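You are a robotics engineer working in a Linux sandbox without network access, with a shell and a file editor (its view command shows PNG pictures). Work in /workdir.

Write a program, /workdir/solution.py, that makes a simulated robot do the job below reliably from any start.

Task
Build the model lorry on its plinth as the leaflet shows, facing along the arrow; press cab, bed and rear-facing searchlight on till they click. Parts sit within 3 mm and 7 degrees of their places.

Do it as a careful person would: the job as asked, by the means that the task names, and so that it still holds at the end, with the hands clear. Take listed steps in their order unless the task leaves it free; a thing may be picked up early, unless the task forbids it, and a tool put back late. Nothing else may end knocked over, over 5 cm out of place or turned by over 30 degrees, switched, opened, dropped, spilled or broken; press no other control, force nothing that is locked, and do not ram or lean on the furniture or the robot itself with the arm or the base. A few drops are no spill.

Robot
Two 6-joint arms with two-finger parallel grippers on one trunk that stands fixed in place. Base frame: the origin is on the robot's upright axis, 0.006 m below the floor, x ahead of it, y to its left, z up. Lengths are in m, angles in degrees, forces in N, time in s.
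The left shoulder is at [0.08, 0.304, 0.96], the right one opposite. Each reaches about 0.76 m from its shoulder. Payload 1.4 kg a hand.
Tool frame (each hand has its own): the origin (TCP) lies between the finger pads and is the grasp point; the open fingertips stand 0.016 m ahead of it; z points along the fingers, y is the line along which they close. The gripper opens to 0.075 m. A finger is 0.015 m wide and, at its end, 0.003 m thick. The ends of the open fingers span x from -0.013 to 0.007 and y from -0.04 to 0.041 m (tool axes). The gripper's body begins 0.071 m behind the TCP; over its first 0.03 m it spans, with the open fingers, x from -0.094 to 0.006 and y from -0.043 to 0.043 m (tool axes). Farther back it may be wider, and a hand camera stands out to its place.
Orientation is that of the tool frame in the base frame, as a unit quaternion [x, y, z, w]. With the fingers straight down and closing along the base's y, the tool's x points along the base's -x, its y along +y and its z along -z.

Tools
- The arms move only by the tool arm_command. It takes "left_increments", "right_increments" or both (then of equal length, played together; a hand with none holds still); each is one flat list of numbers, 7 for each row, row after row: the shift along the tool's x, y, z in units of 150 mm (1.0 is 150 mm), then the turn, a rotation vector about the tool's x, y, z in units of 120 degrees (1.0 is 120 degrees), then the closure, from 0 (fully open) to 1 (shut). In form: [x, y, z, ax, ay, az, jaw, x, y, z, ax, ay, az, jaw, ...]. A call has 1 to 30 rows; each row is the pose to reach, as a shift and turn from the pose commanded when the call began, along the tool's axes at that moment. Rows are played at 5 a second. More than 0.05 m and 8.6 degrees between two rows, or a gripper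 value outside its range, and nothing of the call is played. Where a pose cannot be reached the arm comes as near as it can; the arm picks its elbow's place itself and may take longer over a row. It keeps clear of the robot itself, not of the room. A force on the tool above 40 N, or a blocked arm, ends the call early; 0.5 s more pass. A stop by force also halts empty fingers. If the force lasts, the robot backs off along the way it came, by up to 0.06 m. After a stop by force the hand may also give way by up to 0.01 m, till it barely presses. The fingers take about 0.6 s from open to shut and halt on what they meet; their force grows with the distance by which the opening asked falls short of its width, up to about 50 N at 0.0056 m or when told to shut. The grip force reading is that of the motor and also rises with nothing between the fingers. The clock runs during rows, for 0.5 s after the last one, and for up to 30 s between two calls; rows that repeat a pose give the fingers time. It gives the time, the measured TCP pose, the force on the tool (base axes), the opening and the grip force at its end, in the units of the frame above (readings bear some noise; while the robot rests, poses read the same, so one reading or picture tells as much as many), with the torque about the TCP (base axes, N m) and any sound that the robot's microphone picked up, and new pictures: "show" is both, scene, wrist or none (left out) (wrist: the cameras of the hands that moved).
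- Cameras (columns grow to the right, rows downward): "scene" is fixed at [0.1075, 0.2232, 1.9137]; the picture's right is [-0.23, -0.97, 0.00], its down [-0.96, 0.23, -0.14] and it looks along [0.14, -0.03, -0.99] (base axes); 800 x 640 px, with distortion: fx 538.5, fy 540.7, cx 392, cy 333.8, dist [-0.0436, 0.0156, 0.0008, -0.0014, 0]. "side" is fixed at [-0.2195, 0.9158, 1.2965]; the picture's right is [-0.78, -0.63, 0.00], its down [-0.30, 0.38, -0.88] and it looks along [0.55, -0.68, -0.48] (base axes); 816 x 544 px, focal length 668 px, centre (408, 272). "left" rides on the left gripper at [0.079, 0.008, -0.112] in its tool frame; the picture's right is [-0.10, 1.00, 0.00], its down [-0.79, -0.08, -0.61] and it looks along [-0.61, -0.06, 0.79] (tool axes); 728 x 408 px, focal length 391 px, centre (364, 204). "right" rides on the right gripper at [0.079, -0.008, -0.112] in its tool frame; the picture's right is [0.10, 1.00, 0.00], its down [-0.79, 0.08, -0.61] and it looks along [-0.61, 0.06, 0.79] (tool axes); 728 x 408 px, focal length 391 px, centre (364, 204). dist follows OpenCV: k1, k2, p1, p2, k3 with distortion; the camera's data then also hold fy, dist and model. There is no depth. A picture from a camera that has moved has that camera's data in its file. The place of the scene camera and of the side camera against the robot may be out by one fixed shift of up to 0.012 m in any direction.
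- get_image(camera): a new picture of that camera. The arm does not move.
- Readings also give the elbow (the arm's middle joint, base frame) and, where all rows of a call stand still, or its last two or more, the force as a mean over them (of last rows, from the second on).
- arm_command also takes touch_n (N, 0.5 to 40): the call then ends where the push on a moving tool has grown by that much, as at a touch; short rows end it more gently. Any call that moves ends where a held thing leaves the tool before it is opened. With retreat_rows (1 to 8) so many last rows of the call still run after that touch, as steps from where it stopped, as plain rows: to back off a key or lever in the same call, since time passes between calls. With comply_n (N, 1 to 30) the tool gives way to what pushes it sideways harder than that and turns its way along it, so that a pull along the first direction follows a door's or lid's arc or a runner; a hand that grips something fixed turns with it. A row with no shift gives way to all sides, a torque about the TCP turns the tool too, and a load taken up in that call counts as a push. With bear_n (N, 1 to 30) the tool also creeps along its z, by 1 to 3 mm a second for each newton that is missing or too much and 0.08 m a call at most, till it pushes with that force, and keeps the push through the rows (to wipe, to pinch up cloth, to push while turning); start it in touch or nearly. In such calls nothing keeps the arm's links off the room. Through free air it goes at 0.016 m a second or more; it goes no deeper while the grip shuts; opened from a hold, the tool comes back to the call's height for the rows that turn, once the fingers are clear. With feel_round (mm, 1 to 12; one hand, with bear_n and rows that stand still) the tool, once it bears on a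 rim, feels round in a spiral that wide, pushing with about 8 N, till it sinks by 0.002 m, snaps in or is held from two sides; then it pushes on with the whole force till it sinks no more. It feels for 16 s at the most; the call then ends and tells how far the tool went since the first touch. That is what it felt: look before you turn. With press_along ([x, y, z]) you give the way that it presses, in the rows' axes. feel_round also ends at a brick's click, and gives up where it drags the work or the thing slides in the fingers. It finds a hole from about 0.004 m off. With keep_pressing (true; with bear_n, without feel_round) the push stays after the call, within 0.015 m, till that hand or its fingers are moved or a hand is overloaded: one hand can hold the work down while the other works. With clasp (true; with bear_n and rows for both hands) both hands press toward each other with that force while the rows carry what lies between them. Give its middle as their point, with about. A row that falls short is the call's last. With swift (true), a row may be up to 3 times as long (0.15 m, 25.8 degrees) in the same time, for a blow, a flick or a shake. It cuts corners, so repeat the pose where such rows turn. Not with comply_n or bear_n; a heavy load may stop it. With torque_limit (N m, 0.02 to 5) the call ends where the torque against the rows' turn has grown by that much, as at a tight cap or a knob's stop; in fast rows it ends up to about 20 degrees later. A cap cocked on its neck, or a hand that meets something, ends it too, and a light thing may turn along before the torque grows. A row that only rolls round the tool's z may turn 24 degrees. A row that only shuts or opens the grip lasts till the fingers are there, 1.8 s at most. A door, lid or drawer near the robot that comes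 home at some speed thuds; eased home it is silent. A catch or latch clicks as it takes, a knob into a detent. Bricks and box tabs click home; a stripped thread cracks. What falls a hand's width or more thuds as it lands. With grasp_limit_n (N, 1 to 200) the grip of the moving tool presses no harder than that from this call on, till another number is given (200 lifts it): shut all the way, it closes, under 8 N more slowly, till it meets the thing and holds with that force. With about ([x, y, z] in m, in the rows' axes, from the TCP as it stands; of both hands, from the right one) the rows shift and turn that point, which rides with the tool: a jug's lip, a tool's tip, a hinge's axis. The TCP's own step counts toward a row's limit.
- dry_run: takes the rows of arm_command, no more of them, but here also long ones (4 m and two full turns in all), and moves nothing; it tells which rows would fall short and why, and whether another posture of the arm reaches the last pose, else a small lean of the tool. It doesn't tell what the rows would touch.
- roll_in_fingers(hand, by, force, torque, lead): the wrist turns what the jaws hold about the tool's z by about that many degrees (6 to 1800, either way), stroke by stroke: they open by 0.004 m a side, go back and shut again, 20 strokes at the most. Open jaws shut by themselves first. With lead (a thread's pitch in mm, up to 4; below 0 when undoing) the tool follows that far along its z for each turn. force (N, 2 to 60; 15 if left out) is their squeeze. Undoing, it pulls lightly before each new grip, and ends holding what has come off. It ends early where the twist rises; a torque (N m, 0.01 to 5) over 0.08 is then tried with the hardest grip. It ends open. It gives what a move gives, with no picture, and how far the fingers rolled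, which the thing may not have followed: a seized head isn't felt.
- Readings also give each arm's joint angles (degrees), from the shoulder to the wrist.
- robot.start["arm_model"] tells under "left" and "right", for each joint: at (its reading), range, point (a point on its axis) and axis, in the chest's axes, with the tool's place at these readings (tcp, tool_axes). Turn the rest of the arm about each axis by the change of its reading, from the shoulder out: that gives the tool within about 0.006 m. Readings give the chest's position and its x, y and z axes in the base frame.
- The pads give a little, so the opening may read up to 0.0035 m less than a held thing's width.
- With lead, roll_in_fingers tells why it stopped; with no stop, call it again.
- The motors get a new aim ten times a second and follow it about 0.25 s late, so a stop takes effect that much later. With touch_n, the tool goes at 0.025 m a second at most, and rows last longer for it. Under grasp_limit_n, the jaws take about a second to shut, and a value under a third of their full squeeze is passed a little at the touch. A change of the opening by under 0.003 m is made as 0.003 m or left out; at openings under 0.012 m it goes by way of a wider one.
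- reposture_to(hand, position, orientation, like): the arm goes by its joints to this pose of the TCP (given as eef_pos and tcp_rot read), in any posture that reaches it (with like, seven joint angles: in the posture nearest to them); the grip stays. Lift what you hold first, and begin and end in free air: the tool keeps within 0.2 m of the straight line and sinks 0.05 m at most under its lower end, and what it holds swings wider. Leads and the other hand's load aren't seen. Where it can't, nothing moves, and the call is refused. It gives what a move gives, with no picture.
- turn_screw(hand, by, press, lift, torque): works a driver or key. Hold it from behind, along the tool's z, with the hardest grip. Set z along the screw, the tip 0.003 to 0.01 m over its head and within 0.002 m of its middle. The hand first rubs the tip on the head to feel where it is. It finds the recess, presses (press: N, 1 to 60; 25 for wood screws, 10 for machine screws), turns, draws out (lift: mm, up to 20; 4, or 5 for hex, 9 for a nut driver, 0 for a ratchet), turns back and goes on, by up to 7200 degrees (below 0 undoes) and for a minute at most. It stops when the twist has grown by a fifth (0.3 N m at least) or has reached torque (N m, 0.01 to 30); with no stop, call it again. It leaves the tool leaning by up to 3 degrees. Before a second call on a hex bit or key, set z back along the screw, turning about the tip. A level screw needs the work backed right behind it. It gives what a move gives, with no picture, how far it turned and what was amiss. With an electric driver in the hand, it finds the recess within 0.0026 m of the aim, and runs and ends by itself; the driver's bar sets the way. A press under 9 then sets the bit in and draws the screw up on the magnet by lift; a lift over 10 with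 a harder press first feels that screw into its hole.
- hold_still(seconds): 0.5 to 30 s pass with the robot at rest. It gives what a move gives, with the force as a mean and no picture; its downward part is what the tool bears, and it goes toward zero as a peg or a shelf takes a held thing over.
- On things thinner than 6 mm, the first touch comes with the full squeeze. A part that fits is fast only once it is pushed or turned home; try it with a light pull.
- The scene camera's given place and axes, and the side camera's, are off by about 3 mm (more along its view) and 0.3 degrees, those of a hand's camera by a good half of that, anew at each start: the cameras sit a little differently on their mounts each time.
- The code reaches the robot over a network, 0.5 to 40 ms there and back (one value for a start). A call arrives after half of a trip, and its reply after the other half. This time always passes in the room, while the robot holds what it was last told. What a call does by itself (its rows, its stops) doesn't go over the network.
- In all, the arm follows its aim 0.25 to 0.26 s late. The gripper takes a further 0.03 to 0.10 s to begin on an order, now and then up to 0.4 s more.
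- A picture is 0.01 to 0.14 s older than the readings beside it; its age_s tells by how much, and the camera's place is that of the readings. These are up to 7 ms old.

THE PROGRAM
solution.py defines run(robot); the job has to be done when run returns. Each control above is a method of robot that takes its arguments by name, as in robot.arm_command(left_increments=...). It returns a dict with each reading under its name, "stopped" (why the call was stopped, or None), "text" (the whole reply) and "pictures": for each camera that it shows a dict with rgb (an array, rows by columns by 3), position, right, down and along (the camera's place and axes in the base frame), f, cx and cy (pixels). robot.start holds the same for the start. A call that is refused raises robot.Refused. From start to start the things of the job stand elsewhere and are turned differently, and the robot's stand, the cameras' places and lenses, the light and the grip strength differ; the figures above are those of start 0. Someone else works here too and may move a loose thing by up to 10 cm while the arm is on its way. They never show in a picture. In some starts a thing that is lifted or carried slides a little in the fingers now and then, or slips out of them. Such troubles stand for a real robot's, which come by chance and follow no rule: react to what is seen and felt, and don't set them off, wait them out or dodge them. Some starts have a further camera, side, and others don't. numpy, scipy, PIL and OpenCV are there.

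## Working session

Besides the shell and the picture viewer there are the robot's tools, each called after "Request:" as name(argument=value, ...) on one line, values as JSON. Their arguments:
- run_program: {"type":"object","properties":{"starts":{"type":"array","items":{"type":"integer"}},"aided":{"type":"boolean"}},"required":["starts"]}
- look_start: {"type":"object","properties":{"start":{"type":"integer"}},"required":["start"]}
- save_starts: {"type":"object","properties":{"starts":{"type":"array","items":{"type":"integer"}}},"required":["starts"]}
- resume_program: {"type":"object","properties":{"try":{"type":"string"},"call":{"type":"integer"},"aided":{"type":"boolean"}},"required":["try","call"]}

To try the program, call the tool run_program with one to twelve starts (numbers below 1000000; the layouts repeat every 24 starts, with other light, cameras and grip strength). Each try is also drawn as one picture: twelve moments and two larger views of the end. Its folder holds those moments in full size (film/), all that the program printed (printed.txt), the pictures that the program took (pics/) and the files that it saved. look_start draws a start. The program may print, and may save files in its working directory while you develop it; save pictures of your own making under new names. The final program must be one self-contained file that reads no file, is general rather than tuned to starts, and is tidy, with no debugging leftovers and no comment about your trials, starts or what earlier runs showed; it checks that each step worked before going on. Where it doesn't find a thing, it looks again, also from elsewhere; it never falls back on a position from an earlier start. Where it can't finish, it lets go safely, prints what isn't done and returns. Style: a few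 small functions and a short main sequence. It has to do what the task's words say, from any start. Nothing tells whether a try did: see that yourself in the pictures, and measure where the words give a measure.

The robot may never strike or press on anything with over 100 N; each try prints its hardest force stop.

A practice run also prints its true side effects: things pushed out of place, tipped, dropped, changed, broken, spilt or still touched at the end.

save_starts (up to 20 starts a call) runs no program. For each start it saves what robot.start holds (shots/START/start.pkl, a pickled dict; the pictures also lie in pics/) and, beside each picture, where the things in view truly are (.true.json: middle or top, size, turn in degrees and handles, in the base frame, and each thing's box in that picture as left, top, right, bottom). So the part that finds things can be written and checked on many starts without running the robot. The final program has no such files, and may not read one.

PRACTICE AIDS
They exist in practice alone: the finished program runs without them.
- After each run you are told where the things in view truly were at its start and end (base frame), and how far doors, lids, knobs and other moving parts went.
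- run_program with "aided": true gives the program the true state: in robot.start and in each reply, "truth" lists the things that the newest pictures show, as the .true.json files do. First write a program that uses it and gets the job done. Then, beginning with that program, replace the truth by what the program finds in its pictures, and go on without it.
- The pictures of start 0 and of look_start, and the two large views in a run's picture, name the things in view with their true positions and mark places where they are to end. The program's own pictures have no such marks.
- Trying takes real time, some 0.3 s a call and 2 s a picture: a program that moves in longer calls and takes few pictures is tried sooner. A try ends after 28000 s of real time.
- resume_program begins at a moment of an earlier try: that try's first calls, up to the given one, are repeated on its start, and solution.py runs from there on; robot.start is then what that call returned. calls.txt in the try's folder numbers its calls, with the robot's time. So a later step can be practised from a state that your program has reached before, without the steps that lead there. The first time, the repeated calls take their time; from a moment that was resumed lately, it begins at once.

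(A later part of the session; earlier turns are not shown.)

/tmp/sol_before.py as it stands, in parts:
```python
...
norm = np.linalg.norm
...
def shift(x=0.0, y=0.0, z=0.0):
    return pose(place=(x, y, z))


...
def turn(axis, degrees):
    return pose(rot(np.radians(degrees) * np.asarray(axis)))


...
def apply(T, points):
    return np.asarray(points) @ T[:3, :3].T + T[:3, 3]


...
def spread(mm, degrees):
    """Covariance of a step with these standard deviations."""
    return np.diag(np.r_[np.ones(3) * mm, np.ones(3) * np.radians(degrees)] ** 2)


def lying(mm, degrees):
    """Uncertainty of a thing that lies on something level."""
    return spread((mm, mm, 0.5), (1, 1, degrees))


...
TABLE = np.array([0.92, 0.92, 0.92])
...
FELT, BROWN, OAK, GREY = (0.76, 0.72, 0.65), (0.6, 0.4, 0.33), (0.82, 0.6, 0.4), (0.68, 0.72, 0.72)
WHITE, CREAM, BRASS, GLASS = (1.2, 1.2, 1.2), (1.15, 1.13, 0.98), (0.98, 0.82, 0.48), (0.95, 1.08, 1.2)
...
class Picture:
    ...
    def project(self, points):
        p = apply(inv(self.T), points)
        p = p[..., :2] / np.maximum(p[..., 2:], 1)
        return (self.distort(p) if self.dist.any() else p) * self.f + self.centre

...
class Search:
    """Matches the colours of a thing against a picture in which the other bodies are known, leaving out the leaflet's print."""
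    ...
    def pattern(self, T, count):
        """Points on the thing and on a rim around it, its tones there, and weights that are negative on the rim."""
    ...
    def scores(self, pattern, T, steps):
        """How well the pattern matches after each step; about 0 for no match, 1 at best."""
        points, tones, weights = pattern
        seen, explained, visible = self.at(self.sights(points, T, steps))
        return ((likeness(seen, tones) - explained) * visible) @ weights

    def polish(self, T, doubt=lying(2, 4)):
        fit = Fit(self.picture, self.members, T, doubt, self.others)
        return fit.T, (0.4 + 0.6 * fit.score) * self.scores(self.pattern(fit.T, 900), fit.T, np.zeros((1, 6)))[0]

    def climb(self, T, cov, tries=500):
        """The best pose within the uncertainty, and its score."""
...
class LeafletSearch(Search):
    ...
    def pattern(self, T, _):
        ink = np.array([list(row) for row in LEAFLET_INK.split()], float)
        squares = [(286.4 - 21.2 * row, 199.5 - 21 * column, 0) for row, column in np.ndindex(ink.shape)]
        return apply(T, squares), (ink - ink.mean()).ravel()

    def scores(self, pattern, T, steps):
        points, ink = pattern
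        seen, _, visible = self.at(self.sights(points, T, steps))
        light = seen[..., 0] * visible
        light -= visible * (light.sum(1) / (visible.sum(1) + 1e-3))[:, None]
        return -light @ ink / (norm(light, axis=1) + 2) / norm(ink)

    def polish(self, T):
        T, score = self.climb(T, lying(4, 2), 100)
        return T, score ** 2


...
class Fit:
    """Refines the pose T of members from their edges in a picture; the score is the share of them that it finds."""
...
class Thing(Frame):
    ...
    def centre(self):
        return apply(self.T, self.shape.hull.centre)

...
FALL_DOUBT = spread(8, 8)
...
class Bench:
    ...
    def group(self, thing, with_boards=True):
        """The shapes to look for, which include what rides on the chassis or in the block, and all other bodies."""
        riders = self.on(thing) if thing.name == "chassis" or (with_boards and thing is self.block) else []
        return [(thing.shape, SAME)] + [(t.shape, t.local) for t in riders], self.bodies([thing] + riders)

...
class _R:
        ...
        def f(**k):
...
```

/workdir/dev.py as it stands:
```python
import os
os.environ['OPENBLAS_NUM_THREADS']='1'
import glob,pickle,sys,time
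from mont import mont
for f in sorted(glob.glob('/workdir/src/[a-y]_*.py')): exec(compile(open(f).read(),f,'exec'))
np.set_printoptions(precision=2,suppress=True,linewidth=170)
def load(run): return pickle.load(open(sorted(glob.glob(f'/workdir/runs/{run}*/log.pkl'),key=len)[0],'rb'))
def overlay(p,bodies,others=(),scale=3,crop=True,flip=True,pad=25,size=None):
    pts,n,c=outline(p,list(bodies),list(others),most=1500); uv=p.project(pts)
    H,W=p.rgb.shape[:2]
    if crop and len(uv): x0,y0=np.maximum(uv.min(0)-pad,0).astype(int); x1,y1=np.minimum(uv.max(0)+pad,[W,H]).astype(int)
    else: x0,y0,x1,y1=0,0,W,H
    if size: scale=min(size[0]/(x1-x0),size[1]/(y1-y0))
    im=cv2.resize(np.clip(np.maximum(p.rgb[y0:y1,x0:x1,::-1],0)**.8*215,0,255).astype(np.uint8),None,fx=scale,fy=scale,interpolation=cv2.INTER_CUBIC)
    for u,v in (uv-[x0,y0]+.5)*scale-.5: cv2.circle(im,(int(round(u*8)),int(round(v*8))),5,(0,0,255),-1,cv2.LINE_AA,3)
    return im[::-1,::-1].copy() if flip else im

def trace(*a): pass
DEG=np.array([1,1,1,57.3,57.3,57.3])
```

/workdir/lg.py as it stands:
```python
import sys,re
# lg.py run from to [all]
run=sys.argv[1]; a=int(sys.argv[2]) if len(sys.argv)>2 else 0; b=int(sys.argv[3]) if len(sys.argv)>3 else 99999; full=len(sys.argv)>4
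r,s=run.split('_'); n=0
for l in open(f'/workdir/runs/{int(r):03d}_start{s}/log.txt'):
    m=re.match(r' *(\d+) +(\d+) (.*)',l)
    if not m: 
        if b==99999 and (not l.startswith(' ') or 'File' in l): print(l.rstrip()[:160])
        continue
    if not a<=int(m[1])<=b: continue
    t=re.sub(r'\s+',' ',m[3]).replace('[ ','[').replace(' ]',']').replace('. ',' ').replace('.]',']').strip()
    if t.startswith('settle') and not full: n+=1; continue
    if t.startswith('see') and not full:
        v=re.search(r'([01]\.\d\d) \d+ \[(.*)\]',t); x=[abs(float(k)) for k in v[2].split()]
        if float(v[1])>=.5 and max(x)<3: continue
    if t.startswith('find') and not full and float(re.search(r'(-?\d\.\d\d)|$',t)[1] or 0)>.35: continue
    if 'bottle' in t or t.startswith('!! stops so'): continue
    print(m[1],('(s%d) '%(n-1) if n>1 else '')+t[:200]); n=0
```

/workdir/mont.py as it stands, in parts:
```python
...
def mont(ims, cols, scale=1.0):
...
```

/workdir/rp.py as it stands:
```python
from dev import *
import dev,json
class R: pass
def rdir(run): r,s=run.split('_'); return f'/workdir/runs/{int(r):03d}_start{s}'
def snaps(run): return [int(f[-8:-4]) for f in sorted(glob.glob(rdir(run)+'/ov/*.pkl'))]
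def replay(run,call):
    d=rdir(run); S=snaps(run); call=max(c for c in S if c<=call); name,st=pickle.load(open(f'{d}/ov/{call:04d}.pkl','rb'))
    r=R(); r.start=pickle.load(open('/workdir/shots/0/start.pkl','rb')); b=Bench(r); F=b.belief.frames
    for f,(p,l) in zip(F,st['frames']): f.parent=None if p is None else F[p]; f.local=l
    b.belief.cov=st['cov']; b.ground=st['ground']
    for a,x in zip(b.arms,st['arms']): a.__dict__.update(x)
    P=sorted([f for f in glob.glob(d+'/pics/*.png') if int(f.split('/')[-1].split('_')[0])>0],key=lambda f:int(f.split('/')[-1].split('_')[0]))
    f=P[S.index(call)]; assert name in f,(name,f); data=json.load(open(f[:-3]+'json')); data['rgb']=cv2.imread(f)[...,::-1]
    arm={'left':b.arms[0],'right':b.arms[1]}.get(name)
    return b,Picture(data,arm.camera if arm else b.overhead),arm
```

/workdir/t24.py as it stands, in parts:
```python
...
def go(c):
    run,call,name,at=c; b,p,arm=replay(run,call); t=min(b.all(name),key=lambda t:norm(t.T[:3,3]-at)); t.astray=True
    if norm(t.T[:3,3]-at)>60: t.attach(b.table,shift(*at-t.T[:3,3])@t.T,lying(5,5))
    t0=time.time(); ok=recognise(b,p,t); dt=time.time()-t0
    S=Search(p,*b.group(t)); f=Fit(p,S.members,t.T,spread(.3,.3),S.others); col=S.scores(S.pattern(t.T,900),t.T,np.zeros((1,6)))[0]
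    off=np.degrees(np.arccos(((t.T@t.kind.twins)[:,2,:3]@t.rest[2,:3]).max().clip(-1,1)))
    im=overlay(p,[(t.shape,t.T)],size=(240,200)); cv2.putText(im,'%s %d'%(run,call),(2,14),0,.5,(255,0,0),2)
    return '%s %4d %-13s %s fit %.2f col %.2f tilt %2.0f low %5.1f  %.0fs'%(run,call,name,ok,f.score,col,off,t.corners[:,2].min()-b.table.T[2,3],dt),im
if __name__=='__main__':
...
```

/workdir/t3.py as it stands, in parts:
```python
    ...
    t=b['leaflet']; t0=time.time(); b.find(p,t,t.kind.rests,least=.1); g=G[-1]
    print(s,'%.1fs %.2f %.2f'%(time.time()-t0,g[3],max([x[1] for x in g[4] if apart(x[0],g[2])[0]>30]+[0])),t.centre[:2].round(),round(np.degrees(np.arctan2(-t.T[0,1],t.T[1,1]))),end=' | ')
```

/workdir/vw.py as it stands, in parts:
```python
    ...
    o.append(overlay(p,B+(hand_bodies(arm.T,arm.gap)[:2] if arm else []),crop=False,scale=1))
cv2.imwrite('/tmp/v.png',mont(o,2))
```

```bash
cd /workdir && python3 lg.py 51_4008 716 800 all | grep -v settle | cut -c1-150 | head -50
```

```text
716 see l bed 0.56 177 [-0.4 -0.1 -0.1 -0 -0 -0.1]
716 see l tail board 0.90 95 [0.2 0 -0.2 -0 -0.1 -0]
716 PLACED tail board [[True, True], [True, True]] lorry [0.6 1.7 -0.2] [0.1 0 0 -0 1 0.1]
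728 find r searchlight 0.18 0.11 0.10 [558.7 -277.6 757.3] [-1 -0 0.1]
728 find r searchlight 0.22 0.20 0.20 [559.9 -266.4 763.6] [0.7 -0.7 0.1]
728 see r searchlight 0.09 179 [-0.1 -0 0 0 -0 -0.2]
731 find r searchlight 0.22 0.20 0.19 [513.3 -237.7 763.2] [0.7 -0.7 0.1]
731 find r searchlight 0.23 0.22 0.21 [508 -254.8 763.6] [0.7 0.7 0.1]
731 see r searchlight 0.10 211 [0.6 -0.8 -0 -0.1 0.2 0.6]
731 TROUBLE the searchlight is not where it was
736 see l chassis 0.65 358 [-0.1 0 0 0 -0.1 0.3]
736 see l bonnet 0.61 234 [-0.3 -0.1 0 0 -0.1 -0.1]
736 see l chassis 0.70 360 [0.2 0 -0 0 -0.1 0.1]
736 see l radiator 0.00 0 [0 0 0 0 0 0]
736 see l bed 0.75 369 [0.3 -0.2 -0.2 -0 -0 -0]
736 see l spare wheel 0.76 148 [-0 0.1 -0.1 -0 -0 -0]
736 see l bed 0.75 361 [0.1 -0.2 -0.1 -0 -0 -0.1]
736 see l side board 0.85 86 [0.1 0 0 0 0 -0]
736 see l bed 0.76 355 [0 -0.2 -0.1 -0 -0 -0]
736 see l side board 0.75 103 [0.1 -0 -0.1 -0.1 0.1 -0.2]
736 see l bed 0.76 359 [0 -0.2 -0.1 -0 -0 -0]
736 see l tail board 0.71 110 [-0.1 -0.1 0 0 0 0]
739 find s searchlight 0.23 0.22 0.18 [884.3 -165.8 764.1] [0.7 0.7 0.1]
742 find r searchlight 0.11 0.10 0.10 [874.4 -170.7 763.7] [0.7 -0.7 0.1]
742 find r searchlight 0.12 0.12 0.12 [845.6 -178.9 777.8] [0.9 -0.1 -0.3]
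744 find r searchlight 0.15 0.15 0.15 [878.8 -220.3 757.4] [1 -0 0.3]
744 find r searchlight 0.16 0.16 0.15 [877.7 -219.5 760.8] [0.5 0.7 0.4]
744 TROUBLE the searchlight is not where it was
753 see l chassis 0.70 426 [-0.1 0.7 -0 0 -0.1 0.2]
753 see l bonnet 0.67 282 [-0.1 -0 0.1 -0 -0 -0]
753 see l chassis 0.72 410 [0.1 0.1 0.1 0 -0.1 0]
753 see l radiator 0.81 70 [-0.1 0.3 0.2 -0 -0 -0.1]
753 see l bed 0.76 433 [0.2 -0.1 0.1 -0 -0 0]
753 see l spare wheel 0.68 133 [-0.1 0.1 -0.2 -0 -0 -0]
753 see l bed 0.76 432 [0.1 -0.1 0 -0 -0 0]
753 see l side board 0.60 26 [0 -0 -0 -0 0 -0]
753 see l bed 0.75 433 [0.1 -0.1 0 -0 -0 0]
753 see l side board 0.71 111 [0.1 0 -0.1 0 0.1 -0]
753 see l bed 0.75 434 [0 -0.1 0 -0 -0 -0]
753 see l tail board 0.58 68 [-0.1 0 -0.1 0 -0 -0]
756 find s searchlight 0.19 0.18 0.18 [743.1 313.4 1026.2] [0.7 -0.7 0.1]
759 find l searchlight 0.06 0.06 0.05 [807.1 278.3 1019.2] [-1 -0 0.1]
759 find l searchlight 0.07 0.07 0.07 [792.7 296 1017.3] [0 0.8 0.6]
762 find l searchlight 0.07 0.04 0.04 [775 296 1006.7] [0 -0 1]
762 find l searchlight 0.08 0.07 0.06 [780.4 289.3 1013.6] [0.3 -0.2 0.9]
762 TROUBLE the searchlight is not where it was
765 see l chassis 0.67 512 [0.4 -0.8 0.4 0.1 0 -0.1]
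765 see l bonnet 0.66 393 [0 0 0.1 0 0 -0]
765 see l chassis 0.67 514 [-0.1 -0 0 0 0 0]
765 see l radiator 0.68 79 [0.3 -0 -0 0 0.1 -0]
```

```bash
cd /workdir && cat > /tmp/x.py <<'EOF'
from rp import *
o=[]
for run,calls in (('51_5001',(82,890,898,903)),('51_4008',(728,731,790,795))):
    for c in calls:
        b,p,arm=replay(run,c); t=b['searchlight']
        uv=p.project(t.centre[None])[0]; r=int(55*p.f[0]/norm(t.centre-p.eye))
        im=np.clip(np.maximum(p.rgb[...,::-1],0)*190,0,255).astype(np.uint8)
        im=cv2.copyMakeBorder(im,200,200,200,200,0); u,v=uv.astype(int)+200
        o.append(cv2.resize(im[v-r:v+r,u-r:u+r],(360,360),interpolation=cv2.INTER_CUBIC)[::-1,::-1].copy())
        print(run,c,p.rgb.max((0,1)))
cv2.imwrite('/tmp/v.png',mont(o,4))
print(GREY,TABLE,CREAM)
EOF
python3 - < /tmp/x.py
```

```text
51_5001 82 [1.37 1.36 1.39]
51_5001 890 [1.23 1.23 1.25]
51_5001 898 [1.18 1.16 1.24]
51_5001 903 [1.15 1.15 1.15]
51_4008 728 [1.01 1.01 1.02]
51_4008 731 [1. 1. 1.]
51_4008 790 [1.33 1.23 1.22]
51_4008 795 [1.02 1.03 1.03]
(0.68, 0.72, 0.72) [0.92 0.92 0.92] (1.15, 1.13, 0.98)
```

View /tmp/v.png

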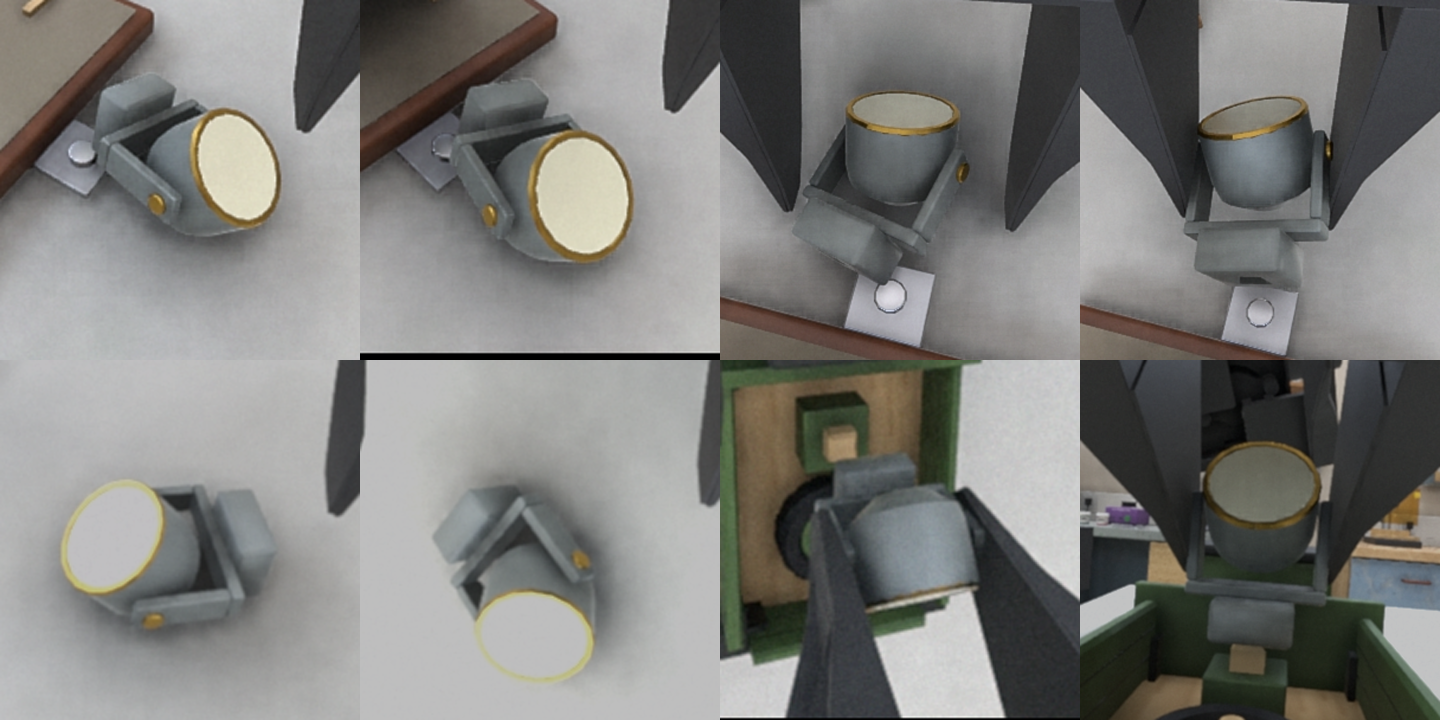

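```bash
cd /workdir && cat src/d_frames.py | sed -n 1,105p; cat > /tmp/x.py <<'EOF'
from rp import *
for run,calls in (('51_5001',(82,890,893,895,898)),('51_4008',(728,731))):
    for c in calls:
        b,p,arm=replay(run,c); t=b['searchlight']
        s=Search(p,*b.group(t)); lens=apply(t.T,(-10,0,47))
        print(run,c,'yaw',np.degrees(np.arctan2(t.T[1,2],t.T[0,2])).round())
        for yaw in range(-45,46,15):
            T=shift(*lens)@turn(Z,yaw)@shift(*-lens)@t.T
            T1,sc=s.climb(T,lying(4,2),100)
            f=Fit(p,s.members,T1,lying(2,4),s.others); g=Fit(p,s.members,f.T,spread((2,2,3),(1,1,3)),s.others)
            print('   ',yaw,'climb %.2f'%sc,'fit %.2f'%f.score,'pol %.2f'%s.polish(T1)[1],np.degrees(np.arctan2(f.T[1,2],f.T[0,2])).round(),' free %.2f'%g.score,np.degrees(np.arctan2(g.T[1,2],g.T[0,2])).round(),'col %.2f'%s.scores(s.pattern(g.T,900),g.T,np.zeros((1,6)))[0])
EOF
python3 - < /tmp/x.py
```

```text
# ---------------------------------------------------------------- what is known, and how well

class Belief:
    """One Kalman filter over the poses of all things, the cameras' mounts and the arms' errors."""

    def __init__(self):
        self.cov, self.frames = np.zeros((0, 0)), []

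    def add(self, cov):
        self.cov = block_diag(self.cov, cov)
        return slice(len(self.cov) - len(cov), len(self.cov))

    def fade(self, slot, kept, cov):
        self.cov[slot] *= kept
        self.cov[:, slot] *= kept
        self.cov[slot, slot] += cov

    def relative(self, frame, other):
        """How the errors move a frame as seen from another, and the covariance of that step."""
        H = frame.motion(frame.T[:3, 3]) - other.motion(frame.T[:3, 3])
        return H, H @ self.cov @ H.T

    def absorb(self, H, info, pull, noise):
        gain = self.cov @ H.T @ np.linalg.inv(np.eye(len(H)) + info @ (H @ self.cov @ H.T + noise))
        self.cov -= gain @ info @ H @ self.cov
        self.cov = (self.cov + self.cov.T) / 2
        for frame in self.frames:
            frame.correct(gain @ pull)


class Frame:
    """An uncertain pose that rides on a parent frame."""

    def __init__(self, belief, parent, local, cov):
        self.belief, self.parent, self.local, self.slot = belief, parent, local, belief.add(cov)
        belief.frames.append(self)

    @property
    def carrier(self):
        return self.parent.T if self.parent else SAME

    @property
    def T(self):
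        return self.carrier @ self.local

    def motion(self, pivot):
        H = self.parent.motion(pivot) if self.parent else np.zeros((6, len(self.belief.cov)))
        H[:, self.slot] += lever(pivot - self.T[:3, 3]) @ np.kron(np.eye(2), self.carrier[:3, :3])
        return H

    def correct(self, errors):
        self.local = nudged(self.local, errors[self.slot])

    def loosen(self, cov):
        self.belief.fade(self.slot, 1, cov)

    def attach(self, parent, T, cov):
        self.parent, self.local = parent, inv(parent.T) @ T
        self.belief.fade(self.slot, 0, cov)


@contextlib.contextmanager
def supposing(places):
    """For the while, frames have these (parent, local pose) pairs."""
    kept = {frame: (frame.parent, frame.local) for frame in places}
    try:
        for frame, place in places.items():
            frame.parent, frame.local = place
        yield
    finally:
        for frame, place in kept.items():
            frame.parent, frame.local = place


class Thing(Frame):
    """A thing of some kind; it has no parent while its place is unknown."""

    def __init__(self, belief, kind):
        super().__init__(belief, None, kind.rests[0], np.zeros((6, 6)))
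        self.kind, self.shape, self.name = kind, kind.shape, kind.name
        self.home, self.missed_at, self.astray, self.lost_at = None, [], False, np.array([450, 0])

    def lose(self):
        self.lost_at = self.lost_at if self.astray else self.centre[:2]
        self.local, self.parent, self.astray = self.T, None, True

    @property
    def centre(self):
        return apply(self.T, self.shape.hull.centre)

    @property
    def corners(self):
        return apply(self.T, self.shape.hull.points)

    def like(self, T):
        """Of the poses that look the same as its own, the one that is turned most like T."""
        poses = self.T @ self.kind.twins
        return poses[np.einsum("nij,ij->n", poses[:, :3, :3], T[:3, :3]).argmax()]

    @property
    def rest(self):
        """The way of lying that is nearest to its pose."""
        return max(self.kind.rests, key=lambda rest: ((self.T @ self.kind.twins)[:, 2, :3] @ rest[2, :3]).max())


51_5001 82 yaw -74.0
    -45 climb 0.43 fit 0.29 pol 0.23 -110.0  free 0.43 -106.0 col 0.43
    -30 climb 0.46 fit 0.38 pol 0.29 -102.0  free 0.40 -101.0 col 0.46
    -15 climb 0.47 fit 0.49 pol 0.31 -89.0  free 0.51 -89.0 col 0.44
    0 climb 0.37 fit 0.26 pol 0.21 -74.0  free 0.29 -76.0 col 0.38
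    15 climb 0.35 fit 0.18 pol 0.15 -62.0  free 0.21 -65.0 col 0.34
    30 climb 0.30 fit 0.17 pol 0.13 -49.0  free 0.18 -49.0 col 0.27
    45 climb 0.23 fit 0.12 pol 0.11 -27.0  free 0.15 -27.0 col 0.22
51_5001 890 yaw -98.0
    -45 climb 0.25 fit 0.29 pol 0.09 -141.0  free 0.28 -141.0 col 0.14
    -30 climb 0.39 fit 0.40 pol 0.24 -118.0  free 0.50 -115.0 col 0.40
    -15 climb 0.42 fit 0.54 pol 0.31 -108.0  free 0.62 -106.0 col 0.43
    0 climb 0.44 fit 0.59 pol 0.35 -97.0  free 0.61 -97.0 col 0.46
    15 climb 0.43 fit 0.46 pol 0.29 -85.0  free 0.51 -87.0 col 0.47
    30 climb 0.37 fit 0.26 pol 0.20 -70.0  free 0.26 -71.0 col 0.36
    45 climb 0.32 fit 0.24 pol 0.16 -58.0  free 0.24 -59.0 col 0.30
51_5001 893 yaw -89.0
    -45 climb 0.28 fit 0.22 pol 0.17 -117.0  free 0.24 -110.0 col 0.32
    -30 climb 0.35 fit 0.23 pol 0.19 -110.0  free 0.25 -107.0 col 0.35
    -15 climb 0.36 fit 0.27 pol 0.19 -101.0  free 0.32 -99.0 col 0.34
    0 climb 0.36 fit 0.44 pol 0.24 -88.0  free 0.51 -89.0 col 0.37
    15 climb 0.32 fit 0.22 pol 0.17 -79.0  free 0.29 -82.0 col 0.31
    30 climb 0.28 fit 0.20 pol 0.15 -69.0  free 0.19 -70.0 col 0.29
    45 climb 0.25 fit 0.17 pol 0.12 -43.0  free 0.17 -43.0 col 0.23
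51_5001 895 yaw -93.0
    -45 climb 0.26 fit 0.22 pol 0.12 -140.0  free 0.21 -139.0 col 0.21
    -30 climb 0.34 fit 0.35 pol 0.22 -109.0  free 0.50 -103.0 col 0.39
    -15 climb 0.38 fit 0.42 pol 0.25 -103.0  free 0.52 -100.0 col 0.39
    0 climb 0.39 fit 0.55 pol 0.27 -95.0  free 0.57 -94.0 col 0.37
    15 climb 0.34 fit 0.46 pol 0.25 -85.0  free 0.55 -88.0 col 0.38
    30 climb 0.28 fit 0.21 pol 0.14 -69.0  free 0.24 -72.0 col 0.29
    45 climb 0.25 fit 0.17 pol 0.12 -49.0  free 0.18 -49.0 col 0.23
51_5001 898 yaw -93.0
    -45 climb 0.27 fit 0.13 pol 0.09 -118.0  free 0.21 -115.0 col 0.19
    -30 climb 0.26 fit 0.21 pol 0.14 -112.0  free 0.24 -107.0 col 0.28
    -15 climb 0.32 fit 0.30 pol 0.17 -103.0  free 0.41 -99.0 col 0.31
    0 climb 0.34 fit 0.48 pol 0.21 -95.0  free 0.47 -94.0 col 0.30
    15 climb 0.29 fit 0.28 pol 0.16 -82.0  free 0.36 -85.0 col 0.30
    30 climb 0.28 fit 0.13 pol 0.13 -71.0  free 0.15 -74.0 col 0.27
    45 climb 0.24 fit 0.13 pol 0.11 -47.0  free 0.14 -46.0 col 0.22
51_4008 728 yaw 124.0
    -45 climb 0.21 fit 0.13 pol 0.10 80.0  free 0.11 80.0 col 0.21
    -30 climb 0.23 fit 0.11 pol 0.11 96.0  free 0.12 97.0 col 0.25
    -15 climb 0.34 fit 0.23 pol 0.17 113.0  free 0.25 117.0 col 0.33
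    0 climb 0.34 fit 0.33 pol 0.18 124.0  free 0.33 124.0 col 0.30
    15 climb 0.27 fit 0.32 pol 0.19 127.0  free 0.31 124.0 col 0.31
    30 climb 0.22 fit 0.18 pol 0.09 143.0  free 0.20 142.0 col 0.18
    45 climb 0.12 fit 0.12 pol 0.04 160.0  free 0.18 160.0 col 0.09
51_4008 731 yaw 178.0
    -45 climb 0.42 fit 0.09 pol 0.11 125.0  free 0.13 127.0 col 0.22
    -30 climb 0.52 fit 0.09 pol 0.10 138.0  free 0.13 138.0 col 0.16
    -15 climb 0.51 fit 0.12 pol 0.24 168.0  free 0.13 169.0 col 0.51
    0 climb 0.53 fit 0.12 pol 0.24 176.0  free 0.12 176.0 col 0.52
    15 climb 0.49 fit 0.09 pol 0.23 -171.0  free 0.09 -172.0 col 0.51
    30 climb 0.44 fit 0.09 pol 0.19 -149.0  free 0.09 -149.0 col 0.41
    45 climb 0.32 fit 0.08 pol 0.12 -140.0  free 0.10 -140.0 col 0.26
```

```bash
cd /workdir && grep -n "def plinth" -A14 src/b_parts.py; cat > /tmp/x.py <<'EOF'
from rp import *
o=[]
for run,calls in (('51_5001',(82,890,893,898)),('51_4008',(728,))):
    for c in calls:
        b,p,arm=replay(run,c); t=b['searchlight']
        s=Search(p,*b.group(t)); lens=apply(t.T,(-10,0,47)); R=[]
        for yaw,roll in itertools.product(range(-45,46,15),(-24,-12,0,12,24)):
            T=shift(*lens)@turn(Z,yaw)@shift(*-lens)@t.T@turn(Z,roll)
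            T1,sc=s.climb(T,lying(4,2),100)
            g=Fit(p,s.members,T1,spread((2,2,3),5),s.others); col=s.scores(s.pattern(g.T,900),g.T,np.zeros((1,6)))[0]
            R.append((g.score,col,yaw,roll,g.T))
        R.sort(key=lambda r:-r[0]); print(run,c,b.table.T[2,3])
        for r in R[:4]: print('   %.2f %.2f'%r[:2],r[2:4],r[4][:3,3],r[4][2,:3],np.degrees(np.arctan2(r[4][1,2],r[4][0,2])).round())
        T,sc=s.polish(s.climb(t.T,lying(5,9),100)[0]); T2,sc2=s.polish(T,FALL_DOUBT); print('   flat %.2f fall %.2f'%(sc,sc2),T2[2,:3])
        o.append(overlay(p,[(t.shape,R[0][4])],size=(400,400)))
cv2.imwrite('/tmp/v.png',mont(o,3))
EOF
python3 - < /tmp/x.py
```

```text
48:def plinth():
49-    solids = [rounded(both(139.7), both(67.7), (-PLINTH_TOP, -0.2), 3.9, BROWN), box(both(134), both(62), (-0.2, 0), FELT),
50-              box((-5, 24.8), both(4.1, 44), (0, 0.1), WHITE), prism([(24.8, 33.8), (24.8, 54.2), (45.2, 44)], (0, 0.1), WHITE)]
51-    for x, s in itertools.product(AXLES, (1, -1)):
52-        solids += [box(both(16.7, x), (s * 50.1, s * 53.9), (0, 3.1), WOOD)]
53-        solids += [box((x + k * 12.9, x + k * 16.7), (s * 35.1, s * 50.1), (0, 3.1), WOOD) for k in (1, -1)]
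54-    return Kind("plinth", solids)
55-
56-
57-def axle():
58-    solids = [lathe([(5.9, -27), (5.9, 27)], BLACK, turn(X, 90))]
59-    for T in (turn(X, 90), turn(X, -90)):
60-        solids += [lathe([(9.4, 27), (9.4, 35.2)], BLACK, T), lathe([(18.5, 35.2), (21, 37.7), (21, 46.4), (18.5, 49)], BLACK, T)]
61-    twins = [side @ turn(Y, a) for side in HALF_TURN for a in range(0, 360, 10)]
62-    grips = pinches((0, 0, 0), X, 12, 12, leans=range(-50, 51, 10)) + pinches((0, 0, 0), X, 12, 4.5, 4, range(-40, 41, 20))
51_5001 82 741.3722661358623
   0.74 0.49 (-45, -12) [ 507.72 -177.23  754.37] [-0.96 -0.27  0.07] -116.0
   0.74 0.48 (-45, 0) [ 508.22 -177.2   753.81] [-0.96 -0.27  0.06] -116.0
   0.73 0.49 (-45, -24) [ 507.05 -177.55  755.52] [-0.95 -0.3   0.07] -117.0
   0.68 0.48 (-45, 12) [ 508.1  -177.22  754.07] [-0.96 -0.26  0.07] -116.0
   flat 0.32 fall 0.37 [-1.    0.08  0.02]
51_5001 890 740.4557912124474
   0.67 0.46 (-15, -12) [ 509.69 -176.61  752.57] [-0.96 -0.26  0.07] -116.0
   0.66 0.45 (-15, -24) [ 509.77 -176.6   752.82] [-0.96 -0.28  0.06] -116.0
   0.65 0.42 (-30, -24) [ 518.2  -181.57  749.98] [-0.9  -0.41  0.12] -130.0
   0.64 0.45 (-15, 0) [ 508.82 -174.84  751.12] [-0.99 -0.14  0.04] -111.0
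   flat 0.35 fall 0.36 [-1.    0.06  0.03]
51_5001 893 740.4543738753431
   0.70 0.38 (-45, -24) [ 512.5  -179.31  752.23] [-0.92 -0.38  0.09] -123.0
   0.69 0.43 (-30, -24) [ 508.07 -176.53  754.24] [-0.96 -0.28  0.05] -116.0
   0.69 0.42 (-45, -12) [ 508.29 -176.82  753.84] [-0.96 -0.28  0.05] -116.0
   0.68 0.35 (45, 24) [ 470.21 -180.12  748.19] [-0.82  0.53  0.21] -55.0
   flat 0.22 fall 0.27 [-1.    0.03 -0.01]
51_5001 898 740.4594522626574
   0.57 0.33 (-45, -24) [ 508.13 -175.8   754.48] [-0.95 -0.3   0.05] -116.0
   0.57 0.34 (-45, 0) [ 508.01 -175.77  754.55] [-0.96 -0.27  0.04] -116.0
   0.57 0.34 (-30, 0) [ 507.86 -175.73  754.45] [-0.96 -0.27  0.04] -116.0
   0.57 0.34 (-15, -12) [ 507.67 -175.52  754.72] [-0.96 -0.28  0.04] -115.0
   flat 0.20 fall 0.22 [-0.99 -0.1  -0.01]
51_4008 728 745.9036105089366
   0.33 0.31 (0, -12) [ 558.05 -277.9   758.08] [-0.99 -0.01  0.12] 123.0
   0.31 0.31 (0, 0) [ 557.54 -277.93  758.63] [-0.99  0.01  0.13] 124.0
   0.31 0.29 (15, -12) [ 560.56 -276.73  755.34] [-0.99 -0.05  0.15] 126.0
   0.31 0.30 (15, 0) [ 559.36 -277.02  756.43] [-0.99 -0.01  0.16] 126.0
   flat 0.18 fall 0.18 [-0.99  0.    0.12]
```

View /tmp/v.png

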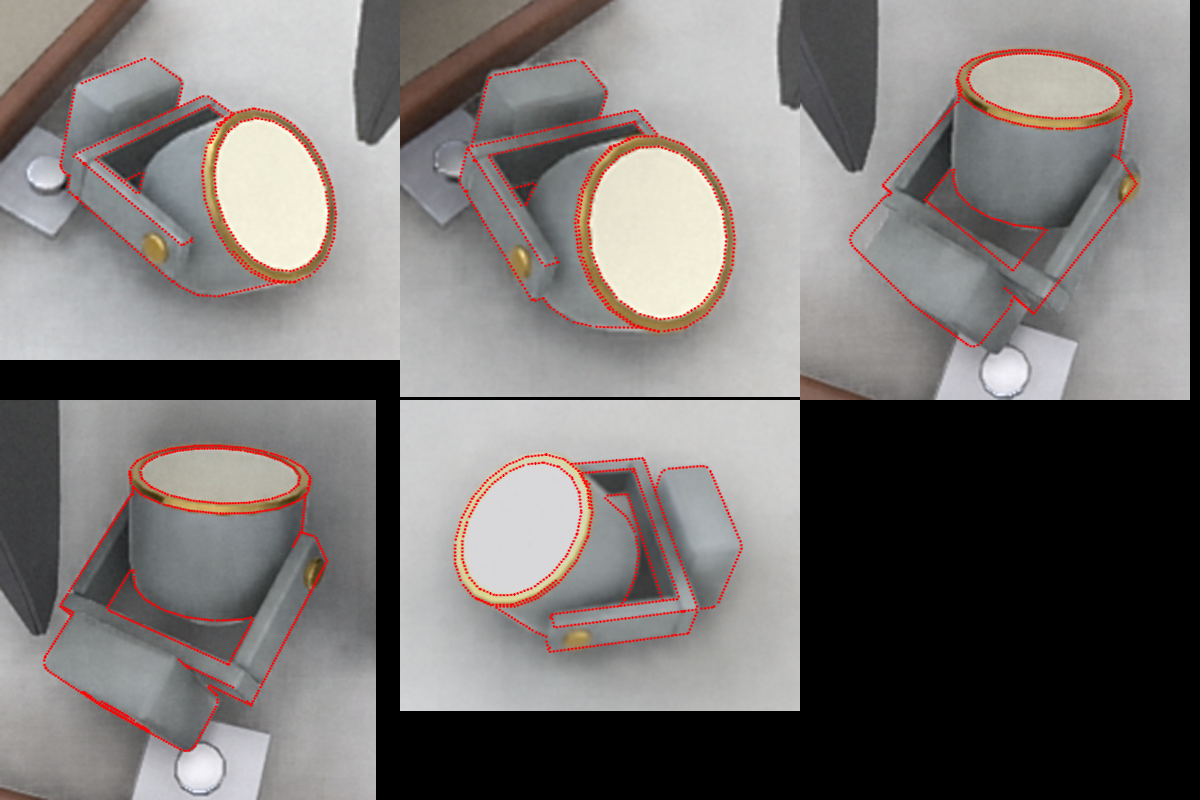

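```bash
cd /workdir && cat > solution.py <<'EOF'
def run(robot):
    print(robot.start["text"][:600])
    robot.get_image(camera="scene")
EOF
```

```text
(no output)
```

Request:
resume_program(try="050_start5001", call=1060)

```text
start 5001: the program ran to its end; ended at 1143 s after 1 calls; force stops 0; side effects: lorry bed is still touched; picture: runs/052_start5001/film.png
truly, at the start (base frame, m): wheel axle middle [0.583, 0.246, 0.763], turned -160.0 degrees; wheel axle middle [0.391, 0.049, 0.763], turned -171.0 degrees; wheel axle middle [0.674, 0.378, 0.763], turned 7.0 degrees; lorry chassis middle [0.411, 0.404, 0.76], turned -92.0 degrees; model radiator middle [0.398, -0.055, 0.762], turned -119.0 degrees; lorry bonnet middle [0.301, -0.044, 0.76], turned -39.0 degrees; spare wheel middle [0.643, 0.09, 0.749], turned 30.0 degrees; side board middle [0.547, -0.321, 0.764], turned -71.0 degrees; side board middle [0.581, -0.309, 0.764], turned -71.0 degrees; tail board middle [0.615, -0.298, 0.764], turned -71.0 degrees; lorry cab middle [0.359, -0.372, 0.766], turned -82.0 degrees; lorry bed middle [0.346, -0.176, 0.767], turned 86.0 degrees; searchlight middle [0.494, -0.203, 0.76], turned -15.0 degrees; slotted block middle [0.581, -0.309, 0.751], turned -71.0 degrees
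truly, at the end (base frame, m): wheel axle middle [0.503, -0.104, 0.777], turned -101.0 degrees; wheel axle middle [0.535, 0.057, 0.777], turned -101.0 degrees; wheel axle middle [0.513, -0.056, 0.777], turned 79.0 degrees; lorry chassis middle [0.521, -0.013, 0.789], turned -101.0 degrees; model radiator middle [0.54, 0.087, 0.817], turned -102.0 degrees; lorry bonnet middle [0.534, 0.055, 0.815], turned 79.0 degrees; spare wheel middle [0.32, 0.047, 0.749], turned -79.0 degrees; side board middle [0.547, -0.321, 0.764], turned -71.0 degrees; side board middle [0.581, -0.309, 0.764], turned -71.0 degrees; tail board middle [0.615, -0.298, 0.764], turned -71.0 degrees; lorry cab middle [0.525, 0.01, 0.83], turned -102.0 degrees; lorry bed middle [0.506, -0.076, 0.833], turned -101.0 degrees; searchlight middle [0.494, -0.203, 0.76], turned -15.0 degrees; slotted block middle [0.581, -0.309, 0.751], turned -71.0 degrees; leaflet middle [0.814, -0.032, 0.875], turned -93.0 degrees
time: 1143.4
left_eef_pos: [0.4025, -0.0248, 0.8819]
left_tcp_rot: [0.784, 0.261, 0.516, 0.223]
left_wrist_force: [-0.1, 1.1, -0.2]
left_torque: [-0.03, 0.0, -0.06]
left_finger_gap: 0.075
left_grip_force: 0.2
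left_joint angles: [62.9, 38.3, 0.0, 122.3, -34.0, 142.0, -107.9]
left_elbow: [0.144, 0.137, 1.1669]
right_eef_pos: [0.5101, -0.0596, 0.8424]
right_tcp_rot: [-0.617, 0.778, 0.089, 0.086]
right_wrist_force: [3.4, 1.5, -0.3]
right_torque: [0.01, 0.05, -0.01]
right_finger_gap: 0.0232
right_grip_force: 53.1
right_joint angles: [27.9, 62.1, 0.0, 40.7, 69.2, 78.1, -48.2]
right_elbow: [0.2841, -
```

Request:
resume_program(try="050_start5001", call=1170)

```text
start 5001: the program ran to its end; ended at 1230 s after 1 calls; force stops 1, the hardest at 47 N; side effects: lorry bed is still touched; picture: runs/053_start5001/film.png
truly, at the start (base frame, m): wheel axle middle [0.583, 0.246, 0.763], turned -160.0 degrees; wheel axle middle [0.391, 0.049, 0.763], turned -171.0 degrees; wheel axle middle [0.674, 0.378, 0.763], turned 7.0 degrees; lorry chassis middle [0.411, 0.404, 0.76], turned -92.0 degrees; model radiator middle [0.398, -0.055, 0.762], turned -119.0 degrees; lorry bonnet middle [0.301, -0.044, 0.76], turned -39.0 degrees; spare wheel middle [0.643, 0.09, 0.749], turned 30.0 degrees; side board middle [0.547, -0.321, 0.764], turned -71.0 degrees; side board middle [0.581, -0.309, 0.764], turned -71.0 degrees; tail board middle [0.615, -0.298, 0.764], turned -71.0 degrees; lorry cab middle [0.359, -0.372, 0.766], turned -82.0 degrees; lorry bed middle [0.346, -0.176, 0.767], turned 86.0 degrees; searchlight middle [0.494, -0.203, 0.76], turned -15.0 degrees; slotted block middle [0.581, -0.309, 0.751], turned -71.0 degrees
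truly, at the end (base frame, m): wheel axle middle [0.504, -0.104, 0.778], turned -101.0 degrees; wheel axle middle [0.534, 0.037, 0.778], turned -130.0 degrees; wheel axle middle [0.513, -0.057, 0.777], turned 79.0 degrees; lorry chassis middle [0.507, -0.431, 0.76], turned 155.0 degrees; model radiator middle [0.601, -0.473, 0.788], turned 155.0 degrees; lorry bonnet middle [0.571, -0.459, 0.786], turned -25.0 degrees; spare wheel middle [0.32, 0.047, 0.749], turned -79.0 degrees; side board middle [0.547, -0.321, 0.764], turned -71.0 degrees; side board middle [0.581, -0.309, 0.764], turned -71.0 degrees; tail board middle [0.615, -0.298, 0.764], turned -71.0 degrees; lorry cab middle [0.529, -0.441, 0.801], turned 155.0 degrees; lorry bed middle [0.448, -0.404, 0.793], turned 155.0 degrees; searchlight middle [0.494, -0.203, 0.76], turned -15.0 degrees; slotted block middle [0.581, -0.309, 0.751], turned -71.0 degrees; paint bottle middle [0.777, -0.58, 0.813], turned -101.0 degrees
every row is in reach
```

```bash
cd /workdir; ls runs | tail -3; awk '$1>=1040 && $4!="dry_run"{printf "%s:%s%s ", $1,$2,substr($4,1,1)} NF>4{print}' runs/053_start5001/calls.txt
```

```text
051_start5001
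052_start5001
053_start5001
1040:1134.4a 1041:1134.4g 1042:1134.5g 1044:1136.0a 1046:1137.1a 1047:1137.1g 1048:1137.2g 1050:1138.6a 1052:1139.7a 1054:1140.8a 1055:1140.9g 1056:1141.0g 1058:1142.3a 1060:1143.4a 1062:1144.6a 1064:1145.7a 1066:1146.8a 1067:1146.8g 1068:1147.0g 1070:1148.5a 1072:1154.2a 1074:1157.7a 1076:1161.2a 1077:1161.2g 1078:1161.4g 1080:1162.9a 1082:1164.2a 1084:1165.5a 1086:1166.7a 1088:1167.8a 1090:1170.2a 1092:1176.2a 1094:1180.2a 1096:1187.5a 1098:1192.6a 1099:1192.6g 1101:1194.5a 1102:1194.5g 1104:1195.7a 1106:1196.8a 1108:1197.9a 1110:1199.0a 1111:1199.0g 1113:1200.2a 1115:1201.3a 1117:1202.5a 1119:1203.6a 1120:1203.6g 1122:1204.8a 1124:1205.9a 1126:1207.0a 1128:1208.1a 1129:1208.1g 1131:1209.3a 1133:1210.5a 1135:1211.6a 1137:1212.7a 1139:1214.0a 1141:1215.3a 1143:1216.7a 1145:1218.0a 1147:1219.3a 1148:1219.3g 1150:1221.1a 1151:1221.1g 1153:1222.3a 1155:1223.5a 1157:1224.6a 1159:1225.7a 1160:1225.7g 1162:1226.9a 1164:1228.0a 1166:1229.1a 1168:1230.3a 1169:1230.3g 1171:1230.3g 
```

```bash
cd /workdir && cat > solution.py <<'EOF'
def run(robot):
    def show(r): print([l for l in r["text"].split("\n") if not l.startswith(("left", "chest", "right_elb", "right_j"))], r.get("stopped"))
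    show(robot.start)
    show(robot.hold_still(seconds=0.5))
EOF
```

```text
(no output)
```

Request:
resume_program(try="050_start5001", call=1086)

```text
start 5001: the program ran to its end; ended at 1168 s after 1 calls; force stops 1, the hardest at 47 N; side effects: lorry bed is still touched; picture: runs/054_start5001/film.png
truly, at the start (base frame, m): wheel axle middle [0.583, 0.246, 0.763], turned -160.0 degrees; wheel axle middle [0.391, 0.049, 0.763], turned -171.0 degrees; wheel axle middle [0.674, 0.378, 0.763], turned 7.0 degrees; lorry chassis middle [0.411, 0.404, 0.76], turned -92.0 degrees; model radiator middle [0.398, -0.055, 0.762], turned -119.0 degrees; lorry bonnet middle [0.301, -0.044, 0.76], turned -39.0 degrees; spare wheel middle [0.643, 0.09, 0.749], turned 30.0 degrees; side board middle [0.547, -0.321, 0.764], turned -71.0 degrees; side board middle [0.581, -0.309, 0.764], turned -71.0 degrees; tail board middle [0.615, -0.298, 0.764], turned -71.0 degrees; lorry cab middle [0.359, -0.372, 0.766], turned -82.0 degrees; lorry bed middle [0.346, -0.176, 0.767], turned 86.0 degrees; searchlight middle [0.494, -0.203, 0.76], turned -15.0 degrees; slotted block middle [0.581, -0.309, 0.751], turned -71.0 degrees
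truly, at the end (base frame, m): wheel axle middle [0.504, -0.104, 0.777], turned -101.0 degrees; wheel axle middle [0.535, 0.057, 0.777], turned -101.0 degrees; wheel axle middle [0.513, -0.056, 0.777], turned 79.0 degrees; lorry chassis middle [0.521, -0.013, 0.789], turned -101.0 degrees; model radiator middle [0.541, 0.087, 0.817], turned -102.0 degrees; lorry bonnet middle [0.534, 0.055, 0.815], turned 79.0 degrees; spare wheel middle [0.32, 0.047, 0.749], turned -79.0 degrees; side board middle [0.547, -0.321, 0.764], turned -71.0 degrees; side board middle [0.581, -0.309, 0.764], turned -71.0 degrees; tail board middle [0.615, -0.298, 0.764], turned -71.0 degrees; lorry cab middle [0.525, 0.01, 0.83], turned -102.0 degrees; lorry bed middle [0.508, -0.077, 0.822], turned -101.0 degrees; searchlight middle [0.494, -0.203, 0.76], turned -15.0 degrees; slotted block middle [0.581, -0.309, 0.751], turned -71.0 degrees; leaflet middle [0.814, -0.032, 0.875], turned -93.0 degrees
['time: 1166.7', 'right_eef_pos: [0.5118, -0.0611, 0.8315]', 'right_tcp_rot: [-0.614, 0.78, 0.084, 0.087]', 'right_wrist_force: [1.3, 0.6, 3.1]', 'right_torque: [-0.16, 0.22, 0.01]', 'right_finger_gap: 0.0232', 'right_grip_force: 53.1', "right joints allow a turn about the tool's z of: [170.0, -70.0]", 'heard: snap', 'stops so far: 1, the hardest at 47 N', 'stopped in row 4 (right hand): the force on the tool passed its limit at 47 N (the readings are from after the stop); the commanded pose is now the measured one'] stopped in row 4 (right hand): the force on the tool passed its limit at 47 N (the readings are from after the stop); the commanded pose is now the measured one
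['time: 1167.7', 'right_eef_pos: [0.5119, -0.0611, 0.8316]', 'right_tcp_rot: [-0.614, 0.78, 0.084, 0.087]', 'right_wrist_force: [2.4, 0.5, 2.2]', 'right_mean force: [2.19, 1.25, 2.64]', 'right_torque: [-0.06, 0.11, 0.02]', 'right_finger_gap: 0.0232', 'right_grip_force: 52.6', 'stops so far: 1, the hardest at 47 N'] None
```

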